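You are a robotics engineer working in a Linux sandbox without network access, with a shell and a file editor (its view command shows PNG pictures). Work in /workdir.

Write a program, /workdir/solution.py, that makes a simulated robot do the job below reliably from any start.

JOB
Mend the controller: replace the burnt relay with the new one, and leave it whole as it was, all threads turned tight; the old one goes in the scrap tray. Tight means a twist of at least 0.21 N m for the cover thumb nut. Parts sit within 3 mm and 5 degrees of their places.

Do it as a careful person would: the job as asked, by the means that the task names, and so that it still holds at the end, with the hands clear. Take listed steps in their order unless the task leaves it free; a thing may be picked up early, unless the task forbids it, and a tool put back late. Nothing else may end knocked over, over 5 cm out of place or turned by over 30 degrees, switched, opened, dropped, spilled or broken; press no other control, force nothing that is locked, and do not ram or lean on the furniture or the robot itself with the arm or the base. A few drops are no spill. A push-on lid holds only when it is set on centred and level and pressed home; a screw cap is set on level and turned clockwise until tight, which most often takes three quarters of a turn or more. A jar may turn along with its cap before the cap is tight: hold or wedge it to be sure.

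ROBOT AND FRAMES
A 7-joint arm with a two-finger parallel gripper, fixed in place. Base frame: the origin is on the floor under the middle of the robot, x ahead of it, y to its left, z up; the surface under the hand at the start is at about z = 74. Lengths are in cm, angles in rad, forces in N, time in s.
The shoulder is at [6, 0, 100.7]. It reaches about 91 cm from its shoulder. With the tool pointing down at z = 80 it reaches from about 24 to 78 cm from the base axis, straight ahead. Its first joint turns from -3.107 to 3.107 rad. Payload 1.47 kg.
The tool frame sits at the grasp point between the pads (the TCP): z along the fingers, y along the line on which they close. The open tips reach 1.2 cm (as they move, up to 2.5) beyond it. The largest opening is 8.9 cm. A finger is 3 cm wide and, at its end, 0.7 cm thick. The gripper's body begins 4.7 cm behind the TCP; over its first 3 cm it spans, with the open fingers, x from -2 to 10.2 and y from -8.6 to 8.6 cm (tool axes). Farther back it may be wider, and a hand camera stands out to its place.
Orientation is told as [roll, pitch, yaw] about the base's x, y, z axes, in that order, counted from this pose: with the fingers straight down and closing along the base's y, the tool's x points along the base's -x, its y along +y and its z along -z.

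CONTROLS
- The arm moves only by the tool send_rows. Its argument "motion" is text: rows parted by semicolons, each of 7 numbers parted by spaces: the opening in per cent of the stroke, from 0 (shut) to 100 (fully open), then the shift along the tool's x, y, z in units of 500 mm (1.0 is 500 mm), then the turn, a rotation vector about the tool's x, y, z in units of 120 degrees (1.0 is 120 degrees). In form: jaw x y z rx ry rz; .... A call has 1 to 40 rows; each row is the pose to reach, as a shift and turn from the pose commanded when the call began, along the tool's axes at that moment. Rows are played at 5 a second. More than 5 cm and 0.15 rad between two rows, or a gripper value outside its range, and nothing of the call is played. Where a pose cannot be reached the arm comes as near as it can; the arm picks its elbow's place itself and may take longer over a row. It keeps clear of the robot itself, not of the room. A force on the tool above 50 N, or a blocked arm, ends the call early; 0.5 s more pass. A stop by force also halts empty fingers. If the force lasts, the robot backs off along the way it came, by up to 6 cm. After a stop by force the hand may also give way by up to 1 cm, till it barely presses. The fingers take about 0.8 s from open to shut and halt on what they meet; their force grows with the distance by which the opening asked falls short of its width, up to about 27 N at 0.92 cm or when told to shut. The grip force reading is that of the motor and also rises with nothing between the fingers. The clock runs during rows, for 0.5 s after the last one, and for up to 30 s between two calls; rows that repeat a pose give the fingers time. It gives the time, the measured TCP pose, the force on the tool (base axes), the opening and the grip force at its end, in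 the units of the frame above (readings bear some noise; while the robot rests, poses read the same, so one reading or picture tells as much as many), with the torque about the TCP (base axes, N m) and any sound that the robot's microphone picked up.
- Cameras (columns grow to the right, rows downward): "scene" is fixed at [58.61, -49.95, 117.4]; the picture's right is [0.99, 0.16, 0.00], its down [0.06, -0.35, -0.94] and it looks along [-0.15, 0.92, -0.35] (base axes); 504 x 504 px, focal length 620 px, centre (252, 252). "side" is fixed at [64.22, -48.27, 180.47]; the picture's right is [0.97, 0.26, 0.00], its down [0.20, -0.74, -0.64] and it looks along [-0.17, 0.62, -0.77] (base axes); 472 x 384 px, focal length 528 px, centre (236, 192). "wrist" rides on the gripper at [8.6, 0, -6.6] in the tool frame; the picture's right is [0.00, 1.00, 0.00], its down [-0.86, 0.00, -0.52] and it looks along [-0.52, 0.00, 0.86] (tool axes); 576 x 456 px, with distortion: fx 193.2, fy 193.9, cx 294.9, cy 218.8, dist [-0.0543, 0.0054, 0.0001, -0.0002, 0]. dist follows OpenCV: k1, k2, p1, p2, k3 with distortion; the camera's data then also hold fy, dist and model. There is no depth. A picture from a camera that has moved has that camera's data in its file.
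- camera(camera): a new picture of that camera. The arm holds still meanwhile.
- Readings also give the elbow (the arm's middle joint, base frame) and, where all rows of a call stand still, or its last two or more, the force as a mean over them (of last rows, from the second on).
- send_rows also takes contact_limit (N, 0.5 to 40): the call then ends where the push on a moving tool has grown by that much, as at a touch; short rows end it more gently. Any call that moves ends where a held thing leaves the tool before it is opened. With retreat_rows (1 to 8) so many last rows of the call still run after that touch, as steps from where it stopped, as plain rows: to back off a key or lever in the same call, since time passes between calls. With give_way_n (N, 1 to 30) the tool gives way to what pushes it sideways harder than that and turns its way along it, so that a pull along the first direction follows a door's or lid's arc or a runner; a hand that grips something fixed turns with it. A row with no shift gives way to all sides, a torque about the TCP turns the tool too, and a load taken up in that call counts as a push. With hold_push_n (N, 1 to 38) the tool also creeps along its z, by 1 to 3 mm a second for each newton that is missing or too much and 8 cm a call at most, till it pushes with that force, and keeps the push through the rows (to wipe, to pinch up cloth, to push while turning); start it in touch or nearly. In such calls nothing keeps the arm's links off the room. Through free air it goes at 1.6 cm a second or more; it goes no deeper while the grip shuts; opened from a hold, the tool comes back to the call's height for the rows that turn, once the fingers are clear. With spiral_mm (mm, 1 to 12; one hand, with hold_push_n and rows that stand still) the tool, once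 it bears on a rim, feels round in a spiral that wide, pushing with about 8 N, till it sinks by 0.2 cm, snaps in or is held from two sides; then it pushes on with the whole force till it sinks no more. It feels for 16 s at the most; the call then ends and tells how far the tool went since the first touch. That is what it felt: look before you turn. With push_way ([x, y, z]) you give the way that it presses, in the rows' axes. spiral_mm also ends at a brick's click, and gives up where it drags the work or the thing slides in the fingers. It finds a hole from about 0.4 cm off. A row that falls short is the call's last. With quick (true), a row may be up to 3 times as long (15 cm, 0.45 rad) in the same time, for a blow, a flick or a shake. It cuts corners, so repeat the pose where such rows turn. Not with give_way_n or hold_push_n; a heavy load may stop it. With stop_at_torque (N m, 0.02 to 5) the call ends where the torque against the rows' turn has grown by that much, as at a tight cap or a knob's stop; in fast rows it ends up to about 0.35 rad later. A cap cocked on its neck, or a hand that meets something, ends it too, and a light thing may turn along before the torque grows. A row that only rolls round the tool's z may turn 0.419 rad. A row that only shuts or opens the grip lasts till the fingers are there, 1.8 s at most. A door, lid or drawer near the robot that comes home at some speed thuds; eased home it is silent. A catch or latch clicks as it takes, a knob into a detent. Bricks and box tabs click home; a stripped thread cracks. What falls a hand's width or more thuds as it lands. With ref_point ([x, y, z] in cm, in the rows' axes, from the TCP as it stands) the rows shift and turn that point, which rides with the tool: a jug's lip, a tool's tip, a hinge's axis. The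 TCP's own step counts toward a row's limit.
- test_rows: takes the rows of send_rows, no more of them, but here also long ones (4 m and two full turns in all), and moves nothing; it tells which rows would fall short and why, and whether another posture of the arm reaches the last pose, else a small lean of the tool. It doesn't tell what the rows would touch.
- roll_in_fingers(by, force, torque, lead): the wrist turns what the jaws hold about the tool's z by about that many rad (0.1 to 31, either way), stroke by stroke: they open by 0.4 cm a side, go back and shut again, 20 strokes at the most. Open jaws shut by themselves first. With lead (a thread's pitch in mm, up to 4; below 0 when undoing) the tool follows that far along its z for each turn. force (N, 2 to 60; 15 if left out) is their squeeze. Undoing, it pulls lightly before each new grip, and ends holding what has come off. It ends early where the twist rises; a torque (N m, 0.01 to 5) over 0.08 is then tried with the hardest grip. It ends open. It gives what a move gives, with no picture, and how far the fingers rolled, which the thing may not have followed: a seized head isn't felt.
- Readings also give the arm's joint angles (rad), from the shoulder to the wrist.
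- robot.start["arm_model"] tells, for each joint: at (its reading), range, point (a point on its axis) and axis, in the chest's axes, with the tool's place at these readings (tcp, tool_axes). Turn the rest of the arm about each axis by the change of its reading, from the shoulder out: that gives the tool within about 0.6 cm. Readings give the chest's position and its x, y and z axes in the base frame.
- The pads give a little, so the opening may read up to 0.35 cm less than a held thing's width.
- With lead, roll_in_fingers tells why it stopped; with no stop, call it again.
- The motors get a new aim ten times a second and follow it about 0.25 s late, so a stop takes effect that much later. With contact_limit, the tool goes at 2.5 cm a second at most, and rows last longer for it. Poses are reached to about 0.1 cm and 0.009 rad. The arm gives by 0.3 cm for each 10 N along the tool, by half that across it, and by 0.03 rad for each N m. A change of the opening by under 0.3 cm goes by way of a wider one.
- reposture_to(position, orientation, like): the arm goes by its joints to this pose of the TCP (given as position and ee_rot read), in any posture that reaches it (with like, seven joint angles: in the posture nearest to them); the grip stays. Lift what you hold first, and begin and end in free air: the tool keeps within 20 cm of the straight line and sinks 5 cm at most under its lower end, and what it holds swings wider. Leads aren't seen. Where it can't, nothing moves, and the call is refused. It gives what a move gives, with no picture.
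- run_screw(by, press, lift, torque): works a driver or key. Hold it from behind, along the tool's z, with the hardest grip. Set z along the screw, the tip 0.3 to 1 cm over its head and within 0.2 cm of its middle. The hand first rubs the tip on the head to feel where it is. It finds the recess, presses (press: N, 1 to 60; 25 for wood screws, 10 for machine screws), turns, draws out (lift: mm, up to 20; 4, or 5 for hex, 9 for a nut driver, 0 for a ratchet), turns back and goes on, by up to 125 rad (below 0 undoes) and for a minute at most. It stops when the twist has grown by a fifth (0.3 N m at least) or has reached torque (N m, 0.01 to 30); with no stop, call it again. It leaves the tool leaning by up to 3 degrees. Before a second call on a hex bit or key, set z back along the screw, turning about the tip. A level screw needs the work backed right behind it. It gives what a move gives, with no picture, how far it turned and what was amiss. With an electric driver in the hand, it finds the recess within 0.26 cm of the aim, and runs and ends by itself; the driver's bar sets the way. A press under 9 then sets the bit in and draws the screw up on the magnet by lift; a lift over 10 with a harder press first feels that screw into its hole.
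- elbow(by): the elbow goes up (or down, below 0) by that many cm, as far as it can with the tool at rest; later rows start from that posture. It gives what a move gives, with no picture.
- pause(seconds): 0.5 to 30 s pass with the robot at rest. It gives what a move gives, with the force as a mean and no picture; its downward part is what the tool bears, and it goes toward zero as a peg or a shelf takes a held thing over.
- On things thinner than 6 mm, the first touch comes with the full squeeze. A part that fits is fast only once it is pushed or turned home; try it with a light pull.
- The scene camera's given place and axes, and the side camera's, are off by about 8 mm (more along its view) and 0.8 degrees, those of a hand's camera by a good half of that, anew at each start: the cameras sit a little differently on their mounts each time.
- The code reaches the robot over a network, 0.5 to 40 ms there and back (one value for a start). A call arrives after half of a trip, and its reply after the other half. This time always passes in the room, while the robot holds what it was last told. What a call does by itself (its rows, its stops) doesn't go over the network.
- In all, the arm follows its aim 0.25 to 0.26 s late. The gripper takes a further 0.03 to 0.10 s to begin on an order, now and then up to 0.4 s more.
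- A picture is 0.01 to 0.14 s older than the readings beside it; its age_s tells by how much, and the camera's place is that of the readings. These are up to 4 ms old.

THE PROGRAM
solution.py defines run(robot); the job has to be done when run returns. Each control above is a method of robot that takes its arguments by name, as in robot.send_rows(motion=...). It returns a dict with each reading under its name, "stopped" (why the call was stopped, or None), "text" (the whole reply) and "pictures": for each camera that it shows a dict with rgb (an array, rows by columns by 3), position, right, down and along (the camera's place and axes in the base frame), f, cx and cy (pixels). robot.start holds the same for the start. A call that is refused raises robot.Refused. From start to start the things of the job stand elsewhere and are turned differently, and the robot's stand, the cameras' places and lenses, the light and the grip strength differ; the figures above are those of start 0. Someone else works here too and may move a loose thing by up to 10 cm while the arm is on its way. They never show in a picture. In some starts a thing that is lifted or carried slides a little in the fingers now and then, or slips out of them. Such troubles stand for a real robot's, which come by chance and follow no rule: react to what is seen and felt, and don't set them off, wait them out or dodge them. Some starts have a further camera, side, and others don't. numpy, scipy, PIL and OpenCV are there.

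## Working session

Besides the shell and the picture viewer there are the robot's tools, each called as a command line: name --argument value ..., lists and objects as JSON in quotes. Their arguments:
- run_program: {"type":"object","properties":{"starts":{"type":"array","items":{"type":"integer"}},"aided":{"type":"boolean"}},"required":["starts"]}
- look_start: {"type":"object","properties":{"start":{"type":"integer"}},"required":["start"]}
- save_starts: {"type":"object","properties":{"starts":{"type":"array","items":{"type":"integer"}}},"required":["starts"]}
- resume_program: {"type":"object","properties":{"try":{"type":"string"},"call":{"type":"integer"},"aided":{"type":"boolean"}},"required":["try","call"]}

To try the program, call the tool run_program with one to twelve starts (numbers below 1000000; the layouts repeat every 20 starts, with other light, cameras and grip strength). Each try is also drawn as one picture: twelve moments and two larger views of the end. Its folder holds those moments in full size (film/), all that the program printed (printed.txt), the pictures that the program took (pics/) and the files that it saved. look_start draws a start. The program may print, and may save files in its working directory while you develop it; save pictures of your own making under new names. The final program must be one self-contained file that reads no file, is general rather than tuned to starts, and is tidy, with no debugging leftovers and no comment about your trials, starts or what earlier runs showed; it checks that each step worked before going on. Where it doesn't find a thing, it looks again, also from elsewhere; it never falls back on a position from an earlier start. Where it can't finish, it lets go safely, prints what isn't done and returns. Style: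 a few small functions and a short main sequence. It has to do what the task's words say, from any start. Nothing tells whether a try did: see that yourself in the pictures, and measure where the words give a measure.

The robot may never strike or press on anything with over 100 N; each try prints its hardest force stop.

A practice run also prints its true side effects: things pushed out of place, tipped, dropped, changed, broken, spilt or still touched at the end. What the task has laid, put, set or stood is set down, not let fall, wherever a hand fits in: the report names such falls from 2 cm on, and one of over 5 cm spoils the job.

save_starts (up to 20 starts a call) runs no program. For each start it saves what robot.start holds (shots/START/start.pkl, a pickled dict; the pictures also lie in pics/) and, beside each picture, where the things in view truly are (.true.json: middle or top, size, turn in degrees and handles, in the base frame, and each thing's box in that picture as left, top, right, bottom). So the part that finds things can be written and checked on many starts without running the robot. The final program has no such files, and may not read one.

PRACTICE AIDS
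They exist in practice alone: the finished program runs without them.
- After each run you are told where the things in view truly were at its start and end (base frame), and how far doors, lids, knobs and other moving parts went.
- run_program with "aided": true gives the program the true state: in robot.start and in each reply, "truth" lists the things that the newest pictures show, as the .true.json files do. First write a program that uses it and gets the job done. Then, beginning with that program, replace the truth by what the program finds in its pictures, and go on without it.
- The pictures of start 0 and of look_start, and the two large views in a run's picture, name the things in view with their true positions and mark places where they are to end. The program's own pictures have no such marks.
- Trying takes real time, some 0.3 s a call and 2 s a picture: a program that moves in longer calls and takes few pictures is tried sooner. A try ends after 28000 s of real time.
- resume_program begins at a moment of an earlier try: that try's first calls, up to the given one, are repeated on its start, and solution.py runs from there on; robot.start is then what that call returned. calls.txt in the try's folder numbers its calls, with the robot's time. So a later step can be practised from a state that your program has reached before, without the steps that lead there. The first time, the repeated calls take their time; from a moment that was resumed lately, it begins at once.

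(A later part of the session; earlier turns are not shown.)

```bash
df -h /workdir | tail -1; cd /workdir/dev; cat > lib2.py <<'E'
import numpy as np, cv2, pickle, time
from scipy.spatial.transform import Rotation as Rot
np.set_printoptions(precision=2, suppress=True, linewidth=150)
DOWN = np.diag([-1., 1., -1.]); UP = np.array([0, 0, 1.])
def Rz(a): return Rot.from_euler('z', a).as_matrix()
def Ry(a): return Rot.from_euler('y', a).as_matrix()
def wrap(a): return (a + np.pi) % (2 * np.pi) - np.pi
FR = dict(c=np.zeros(3), yaw=0.)
P = lambda u, v, z: FR['c'] + Rz(FR['yaw']) @ np.array([u, v, 0.]) + [0, 0, z]
Y = lambda d, pitch=0: Rz(FR['yaw'] + np.radians(d)) @ DOWN @ Ry(np.radians(pitch))
def loc(p): return Rz(FR['yaw']).T @ (np.array(p) - FR['c'])
def frame(rd):
    t = [t for t in rd['truth'] if t['name'] in ('kiln controller', 'controller cover')][-1]
    FR['c'] = np.array(t['centre']) * [1, 1, 0]; FR['yaw'] = np.radians(t['yaw'])
SKIP = ('t','position','ee_rot','ft_force','moment','gripper_width','finger_force','joint angles','elbow','chest position','chest axes',"joints allow a turn about the tool's z of")
class Stop(Exception): pass
class Arm:
    def __init__(s, robot):
        s.r = robot; s.known = {}; s.take(robot.start); s.jaw = s.last['gripper_width']; s.log = []; s.sync()
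    def sync(s): s.cp, s.cR = s.p.copy(), s.R.copy()
    def truth(s, rd):
        s.T = rd.get('truth', [])
    def take(s, rd):
        s.last = rd; s.truth(rd)
        s.p = np.array(rd['position'], float)
        s.R = Rot.from_euler('xyz', rd['ee_rot']).as_matrix() @ DOWN
        s.q7 = rd['joint angles'][6]; s.w = rd['gripper_width']
        return rd
    @property
    def yaw(s): return np.arctan2(-s.cR[0, 1], s.cR[1, 1])
    def show(s, tag=''):
        d = s.last
        near = [f"{t['name'][:12]}{s.R.T @ (t['centre'] - s.p)}y{t['yaw'] - np.degrees(s.yaw):.0f}t{t['tilt']}" for t in s.T if 'centre' in t and np.linalg.norm(t['centre'] - s.p) < 3.3]
        print(f"[{tag}] t={d['t']} p={loc(d['position'])} e={loc(s.p) - loc(s.cp)} er={Rot.from_matrix(s.cR.T @ s.R).as_rotvec() * 100} F={d['ft_force']} M={d['moment']} w={d['gripper_width']} q={np.round(d['joint angles'],2)[[2,6]]}", near, [l[:70] for l in d['text'].split('\n') if l.split(':')[0] not in SKIP])
    def rows(s, rows, tag='', **kw):
        txt = '; '.join(' '.join(f'{x:.6f}' for x in [np.clip(j / 8.9 * 100, 0, 100), *(np.array(d) / 50), *(np.array(w) / np.radians(120))]) for j, d, w in rows)
        s.jaw = rows[-1][0]
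        s.take(s.r.send_rows(motion=txt, **kw)); st = s.last['stopped'] or ''
        d, w = s.cR @ rows[-1][1], rows[-1][2]
        if "row's line" in st and np.linalg.norm(w) < 1e-3 and d @ d > 0: s.cp = s.cp + d * ((s.p - s.cp) @ d) / (d @ d)
        elif st or 'hold_push_n' in kw or 'out of reach' in s.last['text']: s.sync()
        else: s.cp, s.cR = s.cp + d, s.cR @ Rot.from_rotvec(w).as_matrix()
        s.show(tag)
        if 'out of reach' in s.last['text']: raise RuntimeError(s.last['text'])
        if 'left the tool' in st: raise Stop(st)
        return st
    def go(s, p=None, R=None, jaw=None, step=4., hold=0, tag='', **kw):
        jaw = s.jaw if jaw is None else jaw
        d = np.zeros(3) if p is None else s.cR.T @ (np.array(p) - s.cp)
        w = np.zeros(3) if R is None else Rot.from_matrix(s.cR.T @ R).as_rotvec()
        n = min(40 - hold, max(1, int(np.ceil(max(np.linalg.norm(d) / step, np.linalg.norm(w) / .145)))))
        st = s.rows([(jaw, d * f, w * f) for f in [(i + 1) / n for i in range(n)] + [1] * hold], tag, **kw)
        if st and not kw: raise RuntimeError(st)
        return st
    def roll(s, dyaw, tag='roll', dz=0, rate=.41, **kw):
        n = max(1, int(np.ceil(abs(dyaw) / rate)))
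        return s.rows([(s.jaw, np.array([0, 0, -dz * (i + 1) / n]), np.array([0, 0, -dyaw * (i + 1) / n])) for i in range(n)], tag, **kw)
    def spin(s, R, p=None, **kw):
        dl = min((wrap(np.arctan2(-R[0, 1], R[1, 1]) - s.yaw) + 2 * np.pi * k for k in (-1, 0, 1)), key=lambda x: abs(s.q7 - x))
        if abs(dl) > .6: s.roll(dl)
        s.go(p, R, **kw)
    def call(s, name, **kw):
        s.take(getattr(s.r, name)(**kw)); s.show(name)
        if name != 'pause': s.sync()
        return s.last
    def pic(s, tag, cam='wrist'):
        rd = s.r.camera(camera=cam); s.truth(rd); c = dict(rd['pictures'][cam])
        c['png'] = cv2.imencode('.png', np.ascontiguousarray(c.pop('rgb')))[1]
        s.log.append(dict(c, tag=tag, cam=cam, p=s.p, R=s.R, w=s.w, truth=s.T, t=s.last['t']))
        print('PIC', len(s.log) - 1, tag)
    def find(s, name, near):
        c = [t for t in s.T if t['name'] == name and 'centre' in t]
        if not c: raise RuntimeError('no ' + name)
        t = min(c, key=lambda t: np.linalg.norm(t['centre'] - near))
        print('   T', name, loc(t['centre']), t['yaw'], t['tilt'], 'MOVED' if np.linalg.norm((t['centre'] - near)[:2]) > .6 else '')
        return np.array(t['centre']), np.radians(t['yaw']), t['tilt']
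    def save(s): pickle.dump(s.log, open('log.pkl', 'wb'))
E
cat > e6.py <<'E'
Z = np.zeros(3)
def regrip(a, dyaw):
    n = int(np.ceil(abs(dyaw) / .41))
    a.rows([(3.7, Z, Z)] + [(3.7, Z, -UP * dyaw * (i + 1) / n) for i in range(n)] + [(3.7, Z, -UP * dyaw), (0, Z, -UP * dyaw)], 'regrip')
def put(a, p, jaw, tag):
    a.go(p + [0, 0, 1.2]); a.go(p - [0, 0, .6], step=.3, contact_limit=3, tag='put'); a.pic(tag + '_put'); a.go(jaw=jaw); a.go(a.cp * [1, 1, 0] + [0, 0, 89]); a.pic(tag + '_parked')
def unscrew(a, side, park):
    a.spin(Y(-180 if side < 0 else -180), P(10.8 * side, 0, 89), jaw=4.2); a.pic('nut_hover')
    c, _, _ = a.find('cover thumb nut', P(10.8 * side, 0, 82.4))
    a.roll(a.q7 - 2.5)
    a.go(c + [0, 0, 3.5]); a.go(c + [0, 0, 1.95], step=.5, contact_limit=5); a.go(jaw=0, hold=1)
    a.roll(.2, rate=.1)
    for k in range(10):
        a.roll(4.8 if k == 0 else 5., dz=5 / 62.83)
        if k >= 6:
            z = a.cp.copy()
            if not a.go(z + [0, 0, .8], step=.2, contact_limit=4, tag='pull'): break
            a.go(z)
        regrip(a, -5.)
    a.go(a.cp + [0, 0, 1]); a.spin(Y(-90)); a.pic('nut_held')
    a.go(park * [1, 1, 0] + [0, 0, a.cp[2]]); put(a, park, 4.4, 'nut')
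def pick(a, name, near, dz, jaw, tag, yawoff=0):
    a.spin(Y(0), near * [1, 1, 0] + [0, 0, 90], jaw=jaw); a.pic(tag + '_hover')
    c, yaw, tilt = a.find(name, near)
    yaw = FR['yaw'] + wrap(2 * (yaw - FR['yaw'])) / 2
    a.spin(Rz(yaw) @ DOWN, c + [0, 0, dz + 4]); a.pic(tag + '_near')
    c, _, _ = a.find(name, c)
    a.go(c + [0, 0, dz], step=.5, contact_limit=6); a.go(jaw=0, hold=1); a.pic(tag + '_grip')
def seat(a, p, top, tag, off):
    p = p + Rz(FR['yaw']) @ np.r_[off, 0]
    a.spin(Y(0), p + [0, 0, top + 1.5]); a.pic(tag + '_over')
    a.go(p + [0, 0, top + .4]); a.go(p - [0, 0, .3], step=.2, contact_limit=4, tag='seat'); a.pic(tag + '_touch')
    if a.p[2] > p[2] + .3:
        a.go(hold=2, hold_push_n=8 if tag != 'relay' else 20, spiral_mm=4, tag='spiral'); a.pic(tag + '_spiral')
def run(robot):
    a = Arm(robot); frame(robot.start); t0 = time.time()
    try: job(a)
    except Stop as e:
        print('DROPPED', e); a.go(a.cp + [0, 0, 6], jaw=6); a.pic('drop'); a.pic('drop', 'scene')
        for t in a.T: print(t['name'], loc(t.get('centre', t.get('top'))), t['yaw'], t.get('tilt'))
        a.spin(Y(-90), a.cp + [0, 0, 3]); a.pic('drop')
    finally: a.save(); print('wall', time.time() - t0)
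def job(a):
    rng = np.random.default_rng(int(abs(a.p[0]) * 100)); ang = rng.uniform(0, 6.3); off = rng.choice([0, .1, .2, .3]) * np.array([np.cos(ang), np.sin(ang)]); print('OFF', off)
    a.go(a.cp * [1, 1, 0] + [0, 0, max(104, a.cp[2])])
    a.spin(Y(0), P(4, -4, 100)); a.pic('survey')
    a.go(P(5, 0, 91), Y(0, -15)); a.pic('survey')
    a.go(R=Y(0)); a.spin(Y(-90), P(0, -7, 92)); a.pic('survey')
    a.spin(Y(-180, 25), P(2, 0, 90)); a.pic('survey'); a.go(R=Y(-180))
    parks = [P(-8, -13.5, 76.62), P(-15, -13.5, 76.62)]
    unscrew(a, 1, parks[0]); unscrew(a, -1, parks[1])
    pick(a, 'controller cover', P(0, 0, 82.7), 1.7, 4, 'cover')
    a.go(P(0, 0, 86), step=.6); a.pic('cover_held'); a.go(P(-29, 0, 86.5)); put(a, P(-29, 0, 77), 4, 'cover')
    pick(a, 'keeper bar', P(0, 0, 80.7), 2.2, 3.8, 'bar')
    a.go(P(0, 0, 86), step=.6); a.pic('bar_held'); a.go(P(-32, -13, 86)); put(a, P(-32, -13, 76.6), 3.8, 'bar')
    a.go(P(2, 0, 90), jaw=5); a.pic('open')
    slot = loc(a.find('burnt relay', P(0, 0, 78))[0])[0].round(1); print('SLOT', slot)
    pick(a, 'burnt relay', P(slot, 0, 77.8), 2.5, 5, 'burnt')
    a.go(a.cp + [0, 0, 2], step=.3, tag='pull'); a.go(a.cp * [1, 1, 0] + [0, 0, 88.5]); a.pic('burnt_held')
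    a.go(P(23, 5, 88.5)); a.pic('tray')
    c, _, _ = a.find('scrap tray', P(25, 6, 75.5))
    a.go(c * [1, 1, 0] + [0, 0, 88.5]); put(a, c * [1, 1, 0] + [0, 0, 79.4], 5, 'burnt')
    a.spin(Y(-90), P(22, -10, 98), jaw=5.5); a.pic('spare_wide')
    c = min((np.array(t['centre']) for t in a.T if t['name'] == 'relay'), key=lambda c: c[2])
    c, yaw, tilt = a.find('relay', c)
    az = np.arctan2(c[1], c[0] - 6); yaw = az + np.pi + wrap(2 * (yaw - az)) / 2
    for d in (np.pi / 2 * np.sign(wrap(az + np.pi - yaw)), 0):
        a.spin(Rz(yaw + d) @ DOWN, c * [1, 1, 0] + [0, 0, 88]); a.pic('spare_hover')
    c, _, _ = a.find('relay', c)
    a.go(c + [0, 0, 7]); a.pic('spare_near')
    c, _, _ = a.find('relay', c)
    if tilt > 20: return
    a.go(c + [0, 0, 2.5], step=.5, contact_limit=6); a.go(jaw=0, hold=1); a.pic('spare_grip')
    a.go(a.cp * [1, 1, 0] + [0, 0, 88.5]); a.pic('spare_held'); a.spin(Y(0)); a.go(P(slot, 0, 88.5)); a.pic('spare_above')
    seat(a, P(slot, 0, 80.3), 2., 'relay', off)
    for k in range(2): a.go(a.cp - [0, 0, .3], step=.15, hold=2, tag='press')
    a.go(a.p); a.go(jaw=5); a.go(P(slot, 0, 89)); a.pic('relay_in'); a.find('relay', P(slot, 0, 77.8))
    pick(a, 'keeper bar', P(-32, -13, 74.4), 2.2, 3.8, 'bar2')
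    a.go(a.cp * [1, 1, 0] + [0, 0, 86]); a.pic('bar2_held'); a.go(P(0, 0, 86))
    seat(a, P(0, 0, 82.9), 2.1, 'bar', off); a.go(jaw=3.8); a.go(P(0, 0, 89)); a.pic('bar_in'); a.find('keeper bar', P(0, 0, 80.7))
    pick(a, 'controller cover', P(-29, 0, 75.3), 1.7, 4, 'cover2')
    a.go(a.cp * [1, 1, 0] + [0, 0, 86.5]); a.pic('cover2_held'); a.go(P(0, 0, 86.5))
    seat(a, P(0, 0, 84.4), 1., 'cover', off); a.go(jaw=4); a.go(P(0, 0, 89)); a.pic('cover_in'); a.find('controller cover', P(0, 0, 82.7))
    for side, park in zip((1, -1), parks):
        a.spin(Y(-90), park * [1, 1, 0] + [0, 0, 88], jaw=4.4); a.pic('nut2_hover')
        c, _, _ = a.find('cover thumb nut', park)
        a.go(c + [0, 0, 6]); a.pic('nut2_near'); c, _, _ = a.find('cover thumb nut', c)
        a.go(c + [0, 0, 1.95], step=.5, contact_limit=5); a.go(jaw=0, hold=1)
        a.go(a.cp * [1, 1, 0] + [0, 0, 87]); a.pic('nut2_held'); a.go(P(10.8 * side, 0, 87)); a.pic('nut2_over')
        k, _, _ = a.find('controller cover', P(0, 0, 82.7))
        p = P(10.8 * side, 0, 0) + (k - FR['c']) * [1, 1, 0] + Rz(FR['yaw']) @ np.r_[off, 0]
        a.roll(a.q7 + 2.5); a.go(p + [0, 0, 85.6]); a.go(p + [0, 0, 84.5], step=.2, contact_limit=3, tag='touch')
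        a.go(a.cp - [0, 0, .1])
        for k in range(10):
            st = a.roll(-5., dz=-5 / 62.83, stop_at_torque=.12)
            if k == 0:
                z = a.cp.copy(); held = a.go(z + [0, 0, .6], step=.2, contact_limit=4, tag='pull'); a.pic('nut2_first')
                if not held: print('NOT ENGAGED'); return
                a.go(z)
            if st: break
            regrip(a, 5.)
        a.call('roll_in_fingers', by=3, lead=1., torque=.3); a.jaw = 4.2
        a.go(a.cp * [1, 1, 0] + [0, 0, 89]); a.pic('nut_on'); a.find('cover thumb nut', P(10.8 * side, 0, 82.4))
E
cat lib2.py e6.py > ../solution.py
```

```text
/dev/vda        252G  1.5G   80G   2% /
```

run_program --starts '[0,2,3,4,5,7,8,9,11,13,16,18]' --aided true

```text
start 0: the program ran to its end; ended at 485 s after 286 calls; force stops 0; side effects: none; picture: runs/009_start0/film.png
truly, at the start (base frame, cm): controller cover middle [44.3, 38.9, 82.7], turned -45.0 degrees; relay middle [68.5, 7.8, 76.5], turned 57.0 degrees; cover thumb nut middle [36.6, 46.5, 82.4], turned -45.0 degrees; cover thumb nut middle [51.9, 31.3, 82.4], turned -45.0 degrees; scrap tray top [66.2, 25.5, 74.4], turned -45.0 degrees; kiln controller middle [44.3, 38.9, 78.2], turned -45.0 degrees
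truly, at the end (base frame, cm): controller cover middle [44.4, 38.9, 82.7], turned -45.0 degrees; relay middle [44.3, 38.9, 77.8], turned 135.0 degrees; cover thumb nut middle [36.6, 46.5, 82.4], turned 33.0 degrees; cover thumb nut middle [52.0, 31.3, 82.4], turned -56.0 degrees; burnt relay middle [66.1, 25.5, 76.9], turned -45.0 degrees; scrap tray top [66.2, 25.5, 74.4], turned -45.0 degrees; kiln controller middle [44.3, 38.9, 78.2], turned -45.0 degrees; leaflet middle [56.8, 59.6, 87.3], turned -41.0 degrees; spares holder middle [54.9, 16.3, 75.1], turned -45.0 degrees; scrap tray middle [66.2, 25.5, 75.5], turned -45.0 degrees
an force: [0.2, -0.39, 0.58]']
[roll] t=440.5 p=[-10.94   0.05  84.63] e=[-0.19 -0.12  0.06] er=[-0.4  0.  -0.1] F=[-2.7, 0.6, 1.1] M=[-0.06, 0.18, -0.01] w=2.81 q=[0.02 2.35] ['cover thumb [0.17 0.03 1.93]y-94t0'] []
[regrip] t=444.9 p=[-10.75   0.11  84.56] e=[ 0.   -0.06 -0.01] er=[ 0.2  -0.2  -0.32] F=[0.3, -2.0, 1.1] M=[-0.06, 0.0, 0.05] w=2.75 q=[ 0.87 -2.29] ['cover thumb [0.2  0.02 1.86]y-21t0'] ['mean force: [0.03, -1.08, 0.34]']
[roll] t=448.0 p=[-10.88   0.01  84.48] e=[-0.13 -0.16 -0.01] er=[-0.2  0.  -0.4] F=[-3.1, -1.7, -0.1] M=[0.05, 0.03, 0.01] w=2.72 q=[0.   2.34] ['cover thumb [0.1  0.03 1.88]y-17t0'] []
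[regrip] t=453.1 p=[-10.71   0.11  84.52] e=[ 0.04 -0.06  0.03] er=[-0.2  -0.4   0.08] F=[-0.1, -1.1, 0.3] M=[-0.03, 0.0, 0.04] w=2.82 q=[ 0.86 -2.3 ] ['cover thumb [0.21 0.05 1.92]y56t0'] ['mean force: [0.15, -0.49, 0.31]']
[roll] t=456.2 p=[-10.94   0.05  84.44] e=[-0.19 -0.12  0.03] er=[-0.4 -0.4  0.1] F=[-3.4, 0.7, -0.9] M=[0.0, -0.08, 0.03] w=2.82 q=[-0.01  2.34] ['cover thumb [0.17 0.03 1.94]y57t0'] []
[regrip] t=460.9 p=[-10.72   0.18  84.48] e=[0.03 0.02 0.07] er=[ 0.2  -0.2  -0.52] F=[1.2, -2.1, 0.1] M=[-0.05, -0.07, 0.0] w=2.77 q=[ 0.85 -2.3 ] ['cover thumb [0.28 0.03 1.98]y130t0'] ['mean force: [0.44, -0.74, 0.57]']
[roll] t=464.1 p=[-10.97   0.04  84.37] e=[-0.23 -0.13  0.04] er=[-0.4 -0.4 -0.6] F=[-1.4, 0.0, -0.6] M=[-0.05, 0.04, 0.0] w=2.73 q=[-0.01  2.34] ['cover thumb [0.2  0.   1.97]y-227t0'] []
[regrip] t=468.7 p=[-10.73   0.11  84.3 ] e=[ 0.02 -0.06 -0.03] er=[-0.2  -0.2   0.08] F=[0.7, -1.6, 0.7] M=[-0.02, 0.0, 0.0] w=2.83 q=[ 0.84 -2.3 ] ['cover thumb [0.2  0.03 1.9 ]y-154t0'] ['mean force: [0.07, -0.32, 0.11]']
[roll] t=471.2 p=[-10.72   0.07  84.24] e=[0. 0. 0.] er=[0. 0. 0.] F=[4.5, 1.9, -1.2] M=[0.08, -0.02, 0.0] w=2.72 q=[0.25 0.77] ['cover thumb [-0.17 -0.02  1.84]y222t0'] ['stopped in row 11: the torque grew by the amount asked; the commanded ']
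[roll_in_fingers] t=484.5 p=[-10.8    0.18  84.27] e=[-0.08  0.11  0.03] er=[  0.55  -0.94 -54.49] F=[0.0, 0.1, -0.1] M=[0.01, -0.03, 0.01] w=4.12 q=[0.35 0.26] ['cover thumb [-0.23 -0.02  1.87]y196t0'] ['mean force: [-0.11, 0.1, 0.16]', 'fingers rolled: 0.471', 'strokes: 2', 'stopped: the twist at the wrist rose to the torque asked for']
[] t=485.4 p=[-10.92   0.13  89.07] e=[-0.13 -0.04  0.07] er=[-0.   0.2 -0. ] F=[-1.2, -0.9, -0.2] M=[0.0, 0.01, 0.01] w=4.12 q=[0.37 0.24] [] []
PIC 69 nut_on
   T cover thumb nut [-10.82  -0.07  82.4 ] 33.0 0 
wall 785.6658339500427

start 2: the program ran to its end; ended at 472 s after 280 calls; force stops 0; side effects: none; picture: runs/009_start2/film.png
truly, at the start (base frame, cm): controller cover middle [37.2, 38.9, 82.7], turned -45.0 degrees; relay middle [36.6, 18.9, 76.5], turned 129.0 degrees; cover thumb nut middle [29.6, 46.5, 82.4], turned -45.0 degrees; cover thumb nut middle [44.8, 31.3, 82.4], turned -45.0 degrees; scrap tray top [59.1, 25.5, 74.4], turned -45.0 degrees; kiln controller middle [37.2, 38.9, 78.2], turned -45.0 degrees; spares holder middle [47.8, 16.3, 75.1], turned -45.0 degrees
truly, at the end (base frame, cm): controller cover middle [37.3, 38.9, 82.7], turned -45.0 degrees; relay middle [37.2, 38.9, 77.8], turned -45.0 degrees; cover thumb nut middle [29.6, 46.6, 82.4], turned 45.0 degrees; cover thumb nut middle [44.8, 31.3, 82.4], turned 69.0 degrees; burnt relay middle [59.0, 25.6, 76.9], turned -45.0 degrees; scrap tray top [59.1, 25.5, 74.4], turned -45.0 degrees; kiln controller middle [37.2, 38.9, 78.2], turned -45.0 degrees; leaflet middle [45.7, 65.8, 87.3], turned -41.0 degrees; spares holder middle [47.8, 16.3, 75.1], turned -45.0 degrees; scrap tray middle [59.1,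 25.5, 75.5], turned -45.0 degrees
 [-0.9, 1.35, -0.03]']
[roll] t=428.9 p=[-10.83   0.07  84.57] e=[-0.1  0.  -0. ] er=[ 0.2 -0.3  0.1] F=[-3.4, 0.0, -0.6] M=[0.0, 0.05, 0.0] w=2.73 q=[0.54 2.37] ['cover thumb [ 0.02 -0.    1.87]y-104t0'] []
[regrip] t=433.6 p=[-10.8    0.08  84.66] e=[-0.07  0.01  0.09] er=[-0.2  -0.2   0.08] F=[-0.7, 2.0, 1.0] M=[-0.01, 0.02, 0.0] w=2.82 q=[ 1.35 -2.18] ['cover thumb [0.01 0.02 1.96]y-32t0'] ['mean force: [-0.3, 0.68, 0.02]']
[roll] t=436.7 p=[-10.83   0.06  84.58] e=[-0.1  -0.01  0.09] er=[-0.1 -0.   0.5] F=[-1.6, 0.9, 1.0] M=[0.08, 0.04, 0.04] w=2.82 q=[0.56 2.38] ['cover thumb [ 0.   -0.01  1.98]y-31t0'] []
[regrip] t=441.9 p=[-10.8    0.07  84.57] e=[-0.08  0.    0.08] er=[-0.    0.2   0.28] F=[-0.6, 2.8, 0.1] M=[0.04, 0.04, -0.01] w=2.69 q=[ 1.35 -2.17] ['cover thumb [-0.    0.01  1.97]y42t0'] ['mean force: [-0.44, 1.08, 0.02]']
[roll] t=445.0 p=[-10.82   0.07  84.5 ] e=[-0.09  0.    0.09] er=[-0.2 -0.4  0.3] F=[-2.7, 0.4, 0.1] M=[0.15, 0.04, 0.07] w=2.69 q=[0.56 2.38] ['cover thumb [ 0.01 -0.    2.  ]y43t0'] []
[regrip] t=449.4 p=[-10.79   0.13  84.45] e=[-0.06  0.06  0.04] er=[-0.3  -0.2  -0.32] F=[-1.3, 2.6, 0.1] M=[0.04, 0.05, 0.02] w=2.81 q=[ 1.35 -2.18] ['cover thumb [0.06 0.02 1.95]y116t0'] ['mean force: [-0.64, 0.79, -0.23]']
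[roll] t=452.6 p=[-10.88   0.06  84.37] e=[-0.15 -0.01  0.04] er=[-0.2 -0.   0.7] F=[-3.8, 0.1, -0.3] M=[0.08, 0.05, 0.01] w=2.81 q=[0.55 2.39] ['cover thumb [ 0.06 -0.03  1.97]y-244t0'] []
[regrip] t=457.2 p=[-10.83   0.11  84.43] e=[-0.1   0.04  0.1 ] er=[-0.4  -0.4   0.08] F=[-0.9, 3.3, 0.3] M=[0.06, 0.03, 0.0] w=2.76 q=[ 1.35 -2.17] ['cover thumb [ 0.04 -0.02  2.03]y-170t0'] ['mean force: [-0.36, 0.86, 0.06]']
[roll] t=459.6 p=[-10.79   0.11  84.32] e=[0. 0. 0.] er=[0. 0. 0.] F=[-2.3, -0.3, -0.8] M=[-0.04, -0.01, -0.16] w=2.71 q=[0.88 0.64] ['cover thumb [-0.03 -0.03  1.92]y194t0'] ['stopped in row 10: the torque grew by the amount asked; the commanded ']
[roll_in_fingers] t=471.2 p=[-10.78   0.13  84.31] e=[ 0.01  0.01 -0.01] er=[ 0.44 -0.47 25.8 ] F=[-0.5, 0.3, -0.3] M=[0.01, 0.0, 0.03] w=4.13 q=[0.83 0.86] ['cover thumb [-0.04 -0.02  1.91]y180t0'] ['mean force: [0.05, 0.23, -0.09]', 'fingers rolled: 0.035', 'strokes: 2', 'stopped: the twist at the wrist rose to the torque asked for']
[] t=472.1 p=[-10.72   0.11  89.02] e=[ 0.06 -0.01  0.02] er=[ 0.   0.2 -0. ] F=[0.1, -0.1, -0.7] M=[0.02, 0.03, 0.0] w=4.12 q=[0.88 0.81] [] []
PIC 68 nut_on
   T cover thumb nut [-10.82   0.07  82.4 ] 45.0 0 
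wall 741.051851272583

start 3: the program ran to its end; ended at 312 s after 229 calls; force stops 0; side effects: none; picture: runs/009_start3/film.png
truly, at the start (base frame, cm): controller cover middle [37.2, 38.9, 82.7], turned -45.0 degrees; relay middle [46.8, 8.6, 76.5], turned 54.0 degrees; cover thumb nut middle [29.6, 46.5, 82.4], turned -45.0 degrees; cover thumb nut middle [44.8, 31.3, 82.4], turned -45.0 degrees; scrap tray top [59.1, 25.5, 74.4], turned -45.0 degrees; kiln controller middle [37.2, 38.9, 78.2], turned -45.0 degrees; spares holder middle [47.8, 16.3, 75.1], turned -45.0 degrees; leaflet middle [48.9, 59.1, 87.3], turned -53.0 degrees; scrap tray middle [59.1, 25.5, 75.5], turned -45.0 degrees
truly, at the end (base frame, cm): keeper bar middle [37.1, 38.9, 80.8], turned -45.0 degrees; controller cover middle [7.9, 60.8, 75.3], turned -44.0 degrees; relay middle [32.8, 43.3, 77.8], turned -45.0 degrees; relay middle [37.2, 39.0, 77.9], turned 135.0 degrees; relay middle [41.6, 34.5, 77.8], turned -45.0 degrees; cover thumb nut middle [17.0, 40.0, 74.7], turned -97.0 degrees; cover thumb nut middle [17.0, 52.8, 75.0], turned 92.0 degrees; burnt relay middle [59.2, 25.5, 76.9], turned -45.0 degrees; scrap tray top [59.1, 25.5, 74.4], turned -45.0 degrees; kiln controller middle [37.2, 38.9, 78.2], turned -45.0 degrees; leaflet middle [48.9, 59.1, 87.3], turned -53.0 degrees
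.54  80.92] e=[-0.09  0.04  0.22] er=[-0.2  -0.5  -0.02] F=[0.1, 0.1, 0.4] M=[0.03, 0.01, 0.0] w=4.4 q=[1.28 0.43] [] []
PIC 58 nut2_near
   T cover thumb nut [ -8.06 -13.58  74.7 ] -62.0 0 
[] t=297.5 p=[ -8.04 -13.61  76.57] e=[ 0.02 -0.04 -0.08] er=[-0.   -0.5  -0.02] F=[0.4, -0.7, 0.4] M=[0.01, -0.02, 0.04] w=4.4 q=[0.98 0.71] ['cover thumb [ 0.04 -0.02  1.87]y73t0'] []
[] t=298.8 p=[ -8.05 -13.61  76.59] e=[ 0.01 -0.04 -0.06] er=[-0.2  -0.5  -0.02] F=[0.1, 0.1, 1.4] M=[-0.04, 0.02, -0.01] w=2.7 q=[0.98 0.71] ['cover thumb [ 0.04 -0.01  1.89]y73t0'] ['mean force: [-0.03, -0.02, 0.22]']
[] t=299.9 p=[ -7.83 -13.82  86.86] e=[ 0.23 -0.24 -0.14] er=[-0.   -0.5  -0.02] F=[0.3, -0.5, 0.1] M=[-0.03, 0.02, 0.01] w=2.7 q=[1.1  0.06] ['cover thumb [ 0.04 -0.01  1.86]y73t0'] []
PIC 59 nut2_held
[] t=301.7 p=[10.9   0.05 86.91] e=[ 0.1   0.05 -0.09] er=[-0.   -0.7  -0.22] F=[-0.5, 0.4, -1.7] M=[-0.05, 0.0, 0.03] w=2.7 q=[0.92 0.14] ['cover thumb [0.03 0.06 1.91]y73t0'] []
PIC 60 nut2_over
   T controller cover [-36.2   -5.23  75.3 ] -44.0 0 MOVED
[roll] t=303.7 p=[10.71  0.11 87.04] e=[-0.09  0.11  0.04] er=[0.   0.   0.08] F=[-0.6, 0.4, -0.5] M=[-0.02, -0.01, 0.03] w=2.7 q=[ 1.37 -2.19] ['cover thumb [0.05 0.   1.84]y73t1'] []
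[] t=307.2 p=[-25.57  -5.46  85.48] e=[0. 0. 0.] er=[0. 0. 0.] F=[-0.1, 0.2, 1.0] M=[-0.01, -0.03, -0.03] w=0.01 q=[ 1.2  -1.51] [] ['stopped in row 10: the held thing left the tool; the commanded pose is']
DROPPED stopped in row 10: the held thing left the tool; the commanded pose is now the measured one
[] t=308.9 p=[-25.78  -5.53  91.32] e=[-0.21 -0.07 -0.16] er=[-0.2 -0.4  0. ] F=[0.5, 0.3, -0.3] M=[0.02, -0.04, -0.01] w=6.02 q=[ 1.29 -1.55] [] []
PIC 61 drop
PIC 62 drop
keeper bar [-0.07 -0.07 80.8 ] -45.0 1
controller cover [-36.2   -5.23  75.3 ] -44.0 0
relay [-6.22 -0.   77.8 ] -45.0 0
relay [-0.07  0.07 77.9 ] 135.0 2
relay [ 6.22  0.   77.8 ] -45.0 0
cover thumb nut [-15.06 -13.51  74.7 ] -97.0 0
cover thumb nut [-24.11  -4.45  75.  ] 92.0 0
burnt relay [25.03  6.08 76.9 ] -45.0 0
scrap tray [24.96  6.01 74.4 ] -45.0 None
kiln controller [ 0.   0.  78.2] -45.0 0
leaflet [-6.01 22.56 87.3 ] -53.0 0
[roll] t=311.0 p=[-25.72  -5.48  91.38] e=[-0.15 -0.02 -0.1 ] er=[ 0.08  0.07 -0.02] F=[-0.3, -0.2, -0.1] M=[0.02, 0.02, 0.0] w=6.02 q=[0.82 0.84] [] []
[] t=311.9 p=[-25.7   -5.54  94.29] e=[-0.13 -0.08 -0.19] er=[ 0.2  -0.2  -0.32] F=[-0.6, -0.3, -1.2] M=[-0.02, 0.01, 0.0] w=6.02 q=[0.84 0.81] [] []
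PIC 63 drop
wall 475.8575532436371

start 4: the program ran to its end; ended at 246 s after 161 calls; force stops 0; side effects: none; picture: runs/009_start4/film.png
truly, at the start (base frame, cm): controller cover middle [40.7, 42.4, 82.7], turned -45.0 degrees; relay middle [41.7, 19.7, 76.5], turned 162.0 degrees; cover thumb nut middle [33.1, 50.1, 82.4], turned -45.0 degrees; cover thumb nut middle [48.4, 34.8, 82.4], turned -45.0 degrees; scrap tray top [62.6, 29.0, 74.4], turned -45.0 degrees; spares holder middle [51.3, 19.8, 75.1], turned -45.0 degrees
truly, at the end (base frame, cm): keeper bar middle [8.9, 55.8, 74.4], turned -45.0 degrees; controller cover middle [20.3, 62.9, 75.3], turned -45.0 degrees; relay middle [36.3, 46.8, 77.8], turned -45.0 degrees; relay middle [48.3, 13.9, 76.5], turned -158.0 degrees; relay middle [45.1, 38.0, 77.8], turned -45.0 degrees; cover thumb nut middle [20.5, 43.4, 74.7], turned -97.0 degrees; cover thumb nut middle [25.5, 38.5, 74.7], turned -38.0 degrees; burnt relay middle [62.7, 29.1, 76.9], turned -45.0 degrees; scrap tray top [62.7, 29.0, 74.4], turned -45.0 degrees; spares holder middle [51.3, 19.8, 75.1], turned -45.0 degrees; scrap tray middle [62.7, 29.0, 75.5], turned -45.0 degrees; kiln controller middle [40.7, 42.4, 78.2], turned -45.0 degrees
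76 -15.34  76.5 ] 162.0 0 
[] t=233.3 p=[ 16.79 -15.22  87.98] e=[ 0.03  0.13 -0.02] er=[ 0.  -0.5  0.2] F=[0.5, -1.1, 0.1] M=[-0.02, 0.0, -0.01] w=5.53 q=[-0.25 -0.73] [] []
PIC 33 spare_hover
[roll] t=235.4 p=[ 16.74 -15.29  88.08] e=[-0.02  0.05  0.08] er=[ 0.2  -0.5   0.04] F=[-0.2, 0.3, 0.0] M=[0.0, 0.04, -0.02] w=5.53 q=[-0.15  0.83] [] []
[] t=236.2 p=[ 16.73 -15.3   88.07] e=[-0.03  0.04  0.07] er=[ 0.2  -0.5   0.04] F=[0.5, 0.1, 0.2] M=[0.0, 0.02, -0.02] w=5.53 q=[-0.15  0.83] [] ['mean force: [0.45, -0.13, 0.47]']
PIC 34 spare_hover
   T relay [ 16.76 -15.34  76.5 ] 162.0 0 
[] t=237.2 p=[ 16.8  -15.08  83.56] e=[0.04 0.27 0.06] er=[ 0.   -0.5   0.04] F=[0.6, 0.8, 0.5] M=[-0.02, -0.01, -0.01] w=5.53 q=[-0.14  0.81] [] []
PIC 35 spare_near
   T relay [ 22.06 -16.12  76.5 ] 164.0 0 MOVED
[] t=240.6 p=[ 22.13 -16.09  78.99] e=[ 0.06  0.04 -0.01] er=[ 0.2  -0.5   0.04] F=[-0.2, -1.3, 0.5] M=[-0.02, -0.04, 0.0] w=5.53 q=[-0.19  0.64] ['relay[1.93 0.62 2.48]y-332t0'] []
[] t=242.1 p=[ 22.13 -16.11  78.97] e=[ 0.06  0.01 -0.03] er=[ 0.   -0.5   0.14] F=[0.2, 1.0, 0.1] M=[-0.02, -0.02, -0.02] w=0.0 q=[-0.19  0.64] [] ['mean force: [-0.24, 0.06, 0.02]']
PIC 36 spare_grip
[] t=243.1 p=[ 22.37 -15.73  82.15] e=[0. 0. 0.] er=[0. 0. 0.] F=[2.5, 0.1, 4.9] M=[-0.04, 0.24, -0.04] w=0.0 q=[-0.19  0.66] [] ['stopped in row 3: the held thing left the tool; the commanded pose is ']
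DROPPED stopped in row 3: the held thing left the tool; the commanded pose is now the measured one
[] t=244.1 p=[ 22.3  -15.95  87.6 ] e=[-0.06 -0.22 -0.55] er=[-1.2  -1.2   0.01] F=[0.1, -0.3, 0.1] M=[0.02, 0.0, -0.01] w=6.0 q=[-0.19  0.69] [] []
PIC 37 drop
PIC 38 drop
keeper bar [-31.96 -13.01  74.4 ] -45.0 0
controller cover [-28.92   0.07  75.3 ] -45.0 0
relay [-6.22 -0.   77.8 ] -45.0 0
relay [ 25.53 -14.78  76.5 ] -158.0 0
relay [ 6.22  0.   77.8 ] -45.0 0
cover thumb nut [-14.99 -13.58  74.7 ] -97.0 0
cover thumb nut [ -7.99 -13.51  74.7 ] -38.0 0
burnt relay [24.96  6.15 76.9 ] -45.0 0
scrap tray [25.03  6.08 74.4 ] -45.0 None
spares holder [23.48 -8.49 75.1 ] -45.0 0
scrap tray [25.03  6.08 75.5 ] -45.0 0
kiln controller [ 0.   0.  78.2] -45.0 0
[roll] t=245.3 p=[ 22.23 -16.07  87.52] e=[-0.13 -0.33 -0.63] er=[ 0.99 -1.65 -0.23] F=[0.0, -0.3, -0.6] M=[0.02, -0.02, 0.0] w=6.0 q=[-0.19 -0.42] [] []
[] t=246.1 p=[ 22.32 -16.17  90.51] e=[-0.04 -0.44 -0.64] er=[ 1.1  -1.1  -0.31] F=[-0.1, -0.2, -0.9] M=[0.01, 0.0, 0.03] w=6.0 q=[-0.18 -0.41] [] []
PIC 39 drop
wall 397.7151143550873

start 5: the program ran to its end; ended at 288 s after 210 calls; force stops 0; side effects: none; picture: runs/009_start5/film.png
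truly, at the start (base frame, cm): controller cover middle [37.2, 38.9, 82.7], turned -45.0 degrees; relay middle [56.3, 8.5, 76.5], turned -8.0 degrees; cover thumb nut middle [29.6, 46.5, 82.4], turned -45.0 degrees; cover thumb nut middle [44.8, 31.3, 82.4], turned -45.0 degrees; scrap tray top [59.1, 25.5, 74.4], turned -45.0 degrees; kiln controller middle [37.2, 38.9, 78.2], turned -45.0 degrees; spares holder middle [47.8, 16.3, 75.1], turned -45.0 degrees; scrap tray middle [59.1, 25.5, 75.5], turned -45.0 degrees; leaflet middle [60.0, 48.3, 87.3], turned -46.0 degrees
truly, at the end (base frame, cm): keeper bar middle [37.2, 39.0, 80.7], turned -45.0 degrees; controller cover middle [16.9, 59.4, 75.3], turned -45.0 degrees; relay middle [32.8, 43.3, 77.8], turned -45.0 degrees; relay middle [37.2, 38.9, 77.8], turned 135.0 degrees; relay middle [41.6, 34.5, 77.8], turned -45.0 degrees; cover thumb nut middle [17.0, 40.1, 74.7], turned -96.0 degrees; cover thumb nut middle [22.1, 35.0, 74.7], turned -64.0 degrees; burnt relay middle [59.2, 25.5, 76.9], turned -45.0 degrees; scrap tray top [59.1, 25.5, 74.4], turned -45.0 degrees; kiln controller middle [37.2, 38.9, 78.2], turned -45.0 degrees; leaflet middle [60.0, 48.3, 87.3], turned -46.0 degrees
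]']
[] t=274.3 p=[-0.06  0.01 88.98] e=[-0.06  0.01 -0.02] er=[-0.2 -0.  -0. ] F=[-0.4, 0.2, 0.5] M=[0.0, -0.01, 0.02] w=3.75 q=[ 1.33 -0.99] [] []
PIC 50 bar_in
   T keeper bar [-0.07  0.07 80.7 ] -45.0 0 
[] t=277.3 p=[-28.81  -0.06  90.08] e=[ 0.19 -0.06  0.08] er=[-0.2  -0.2   0.16] F=[-0.6, -0.6, -1.0] M=[-0.01, 0.02, 0.0] w=3.96 q=[ 1.07 -0.55] [] []
PIC 51 cover2_hover
   T controller cover [-29.06   0.07  75.3 ] -45.0 0 
[] t=278.5 p=[-28.98  -0.13  80.97] e=[ 0.08 -0.21 -0.03] er=[ 0.   -0.2   0.06] F=[0.2, 0.3, -0.9] M=[-0.01, 0.02, 0.0] w=3.96 q=[ 0.98 -0.49] [] []
PIC 52 cover2_near
   T controller cover [-29.06   0.07  75.3 ] -45.0 0 
[] t=280.9 p=[-29.02   0.24  77.07] e=[0.04 0.17 0.07] er=[-0.2  -0.2   0.16] F=[-0.2, -0.1, -0.5] M=[-0.01, -0.02, 0.02] w=3.96 q=[ 0.93 -0.48] ['controller c[ 0.05 -0.17  1.77]y0t0'] []
[] t=282.2 p=[-29.03   0.18  77.08] e=[0.04 0.11 0.08] er=[ 0.   -0.2   0.16] F=[-0.2, 0.3, 1.2] M=[0.0, 0.03, 0.02] w=1.59 q=[ 0.93 -0.48] ['controller c[-0.03 -0.04  1.78]y0t0'] ['mean force: [-0.14, -0.17, 0.03]']
PIC 53 cover2_grip
[] t=283.3 p=[-28.79  -0.06  86.48] e=[ 0.27 -0.13 -0.02] er=[-0.2  -0.3   0.16] F=[0.4, -1.0, 0.4] M=[-0.04, 0.03, 0.01] w=1.03 q=[ 1.05 -0.52] [] []
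PIC 54 cover2_held
[] t=284.4 p=[-24.39   0.53  86.45] e=[0. 0. 0.] er=[0. 0. 0.] F=[1.3, 0.6, 0.4] M=[0.0, 0.13, 0.03] w=0.0 q=[ 1.07 -0.57] [] ['stopped in row 3: the held thing left the tool; the commanded pose is ']
DROPPED stopped in row 3: the held thing left the tool; the commanded pose is now the measured one
[] t=285.3 p=[-24.86   0.28  92.56] e=[-0.47 -0.25  0.11] er=[ 0.09  0.01 -1.1 ] F=[0.2, 0.2, -0.8] M=[0.01, -0.01, -0.04] w=5.95 q=[ 1.12 -0.62] [] []
PIC 55 drop
PIC 56 drop
keeper bar [-0.07  0.07 80.7 ] -45.0 0
controller cover [-28.85   0.14  75.3 ] -45.0 0
relay [-6.22 -0.   77.8 ] -45.0 0
relay [ 0.   0.  77.8] 135.0 0
relay [ 6.22  0.   77.8 ] -45.0 0
cover thumb nut [-15.13 -13.44  74.7 ] -96.0 0
cover thumb nut [ -7.92 -13.44  74.7 ] -64.0 0
burnt relay [25.03  6.08 76.9 ] -45.0 0
scrap tray [24.96  6.01 74.4 ] -45.0 None
kiln controller [ 0.   0.  78.2] -45.0 0
leaflet [ 9.48 22.77 87.3 ] -46.0 0
[roll] t=286.8 p=[-24.78   0.34  92.56] e=[-0.39 -0.19  0.11] er=[ 0.31  0.01 -0.22] F=[0.6, 0.8, 0.6] M=[-0.03, 0.02, -0.01] w=5.95 q=[0.85 0.83] [] []
[] t=287.5 p=[-24.83   0.23  95.59] e=[-0.45 -0.3   0.14] er=[ 0.4  -0.   -0.52] F=[-0.4, 0.6, -0.3] M=[0.03, 0.0, 0.0] w=5.95 q=[0.87 0.8 ] [] []
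PIC 57 drop
wall 453.4663174152374

start 7: the program ran to its end; ended at 473 s after 285 calls; force stops 0; side effects: none; picture: runs/009_start7/film.png
truly, at the start (base frame, cm): controller cover middle [40.7, 35.4, 82.7], turned -45.0 degrees; relay middle [36.2, 20.2, 76.5], turned 132.0 degrees; cover thumb nut middle [33.1, 43.0, 82.4], turned -45.0 degrees; cover thumb nut middle [48.4, 27.7, 82.4], turned -45.0 degrees; scrap tray top [62.6, 21.9, 74.4], turned -45.0 degrees; kiln controller middle [40.7, 35.4, 78.2], turned -45.0 degrees; leaflet middle [48.3, 61.3, 87.3], turned -40.0 degrees
truly, at the end (base frame, cm): controller cover middle [40.6, 35.4, 82.7], turned -45.0 degrees; relay middle [40.6, 35.3, 77.8], turned -45.0 degrees; cover thumb nut middle [33.0, 42.9, 82.4], turned -101.0 degrees; cover thumb nut middle [48.3, 27.7, 82.4], turned 58.0 degrees; burnt relay middle [62.6, 21.9, 76.9], turned -45.0 degrees; scrap tray top [62.7, 21.9, 74.4], turned -45.0 degrees; kiln controller middle [40.7, 35.3, 78.2], turned -45.0 degrees; leaflet middle [48.3, 61.3, 87.3], turned -40.0 degrees; spares holder middle [51.3, 12.7, 75.1], turned -45.0 degrees; scrap tray middle [62.7, 21.9, 75.5], turned -45.0 degrees
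, 0.33]']
[roll] t=430.8 p=[-10.65  -0.18  84.62] e=[ 0.17 -0.08  0.01] er=[0.2 0.4 0.5] F=[1.7, -2.0, 0.9] M=[0.01, 0.0, 0.0] w=2.79 q=[0.1  2.44] ['cover thumb [-0.11  0.03  2.02]y-30t0'] []
[regrip] t=435.4 p=[-10.78  -0.23  84.6 ] e=[ 0.05 -0.12 -0.01] er=[ 0.3  -0.4  -0.22] F=[-0.2, -1.0, 0.9] M=[-0.05, 0.02, 0.0] w=2.71 q=[ 0.84 -2.31] ['cover thumb [-0.08  0.01  2.  ]y44t0'] ['mean force: [0.15, -0.6, 0.06]']
[roll] t=438.6 p=[-10.66  -0.19  84.53] e=[ 0.17 -0.08 -0.  ] er=[0.2 0.  0.3] F=[3.9, 0.3, 0.5] M=[0.0, -0.19, 0.01] w=2.71 q=[0.1  2.44] ['cover thumb [-0.1   0.02  1.93]y44t0'] []
[regrip] t=443.4 p=[-10.8   -0.27  84.5 ] e=[ 0.02 -0.16 -0.03] er=[ 0.2  -0.2  -0.32] F=[0.3, -3.3, 0.3] M=[-0.05, 0.02, -0.03] w=2.79 q=[ 0.84 -2.31] ['cover thumb [-0.13 -0.01  1.9 ]y118t0'] ['mean force: [0.06, -0.77, 0.28]']
[roll] t=446.6 p=[-10.6   -0.22  84.44] e=[ 0.22 -0.11 -0.01] er=[0.4 0.2 0.1] F=[1.7, -1.9, 0.1] M=[-0.01, -0.01, -0.01] w=2.79 q=[0.1  2.44] ['cover thumb [-0.17  0.03  1.94]y-243t0'] []
[regrip] t=451.2 p=[-10.78  -0.2   84.45] e=[ 0.05 -0.09 -0.  ] er=[ 0.2  -0.2  -0.32] F=[1.7, -1.6, 1.1] M=[-0.04, -0.06, -0.01] w=2.76 q=[ 0.82 -2.32] ['cover thumb [-0.06 -0.01  1.95]y-169t0'] ['mean force: [0.49, -0.81, 0.48]']
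[roll] t=454.4 p=[-10.71  -0.16  84.38] e=[ 0.11 -0.06  0.01] er=[0.2 0.2 0.5] F=[2.6, -0.9, 1.5] M=[-0.04, -0.01, 0.03] w=2.69 q=[0.09 2.44] ['cover thumb [-0.05  0.01  1.98]y-168t0'] []
[regrip] t=459.0 p=[-10.78  -0.21  84.37] e=[ 0.04 -0.1  -0.  ] er=[-0.3   0.4  -0.62] F=[0.5, -1.1, 0.2] M=[-0.05, 0.0, 0.0] w=2.8 q=[ 0.83 -2.32] ['cover thumb [-0.08 -0.02  1.97]y-94t0'] ['mean force: [0.16, -0.58, 0.12]']
[roll] t=460.0 p=[-10.81  -0.19  84.35] e=[0. 0. 0.] er=[0. 0. 0.] F=[0.7, 0.0, 0.2] M=[-0.06, 0.02, -0.04] w=2.77 q=[ 0.78 -2.02] ['cover thumb [-0.09 -0.03  1.95]y-84t0'] ['stopped in row 3: the torque grew by the amount asked; the commanded p']
[roll_in_fingers] t=472.2 p=[-10.85  -0.17  84.39] e=[-0.04  0.02  0.04] er=[-0.16 -0.05 57.8 ] F=[0.0, -0.3, -1.2] M=[-0.03, -0.01, 0.03] w=4.24 q=[ 0.68 -1.48] ['cover thumb [-0.11 -0.01  1.99]y-109t0'] ['mean force: [-0.23, -0.08, -0.16]', 'fingers rolled: 0.367', 'strokes: 2', 'stopped: the twist at the wrist rose to the torque asked for']
[] t=473.1 p=[-10.89  -0.1   89.05] e=[-0.04  0.07  0.05] er=[-0.2  0.   0. ] F=[0.1, 0.3, 0.1] M=[0.01, 0.02, -0.01] w=4.24 q=[ 0.72 -1.53] [] []
PIC 69 nut_on
   T cover thumb nut [-10.75  -0.14  82.4 ] -101.0 0 
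wall 763.1178722381592

start 8: the program ran to its end; ended at 488 s after 286 calls; force stops 0; side effects: none; picture: runs/009_start8/film.png
truly, at the start (base frame, cm): controller cover middle [47.8, 28.3, 82.7], turned -45.0 degrees; relay middle [41.0, 14.0, 76.5], turned -137.0 degrees; cover thumb nut middle [40.2, 35.9, 82.4], turned -45.0 degrees; cover thumb nut middle [55.4, 20.6, 82.4], turned -45.0 degrees; scrap tray top [69.7, 14.8, 74.4], turned -45.0 degrees
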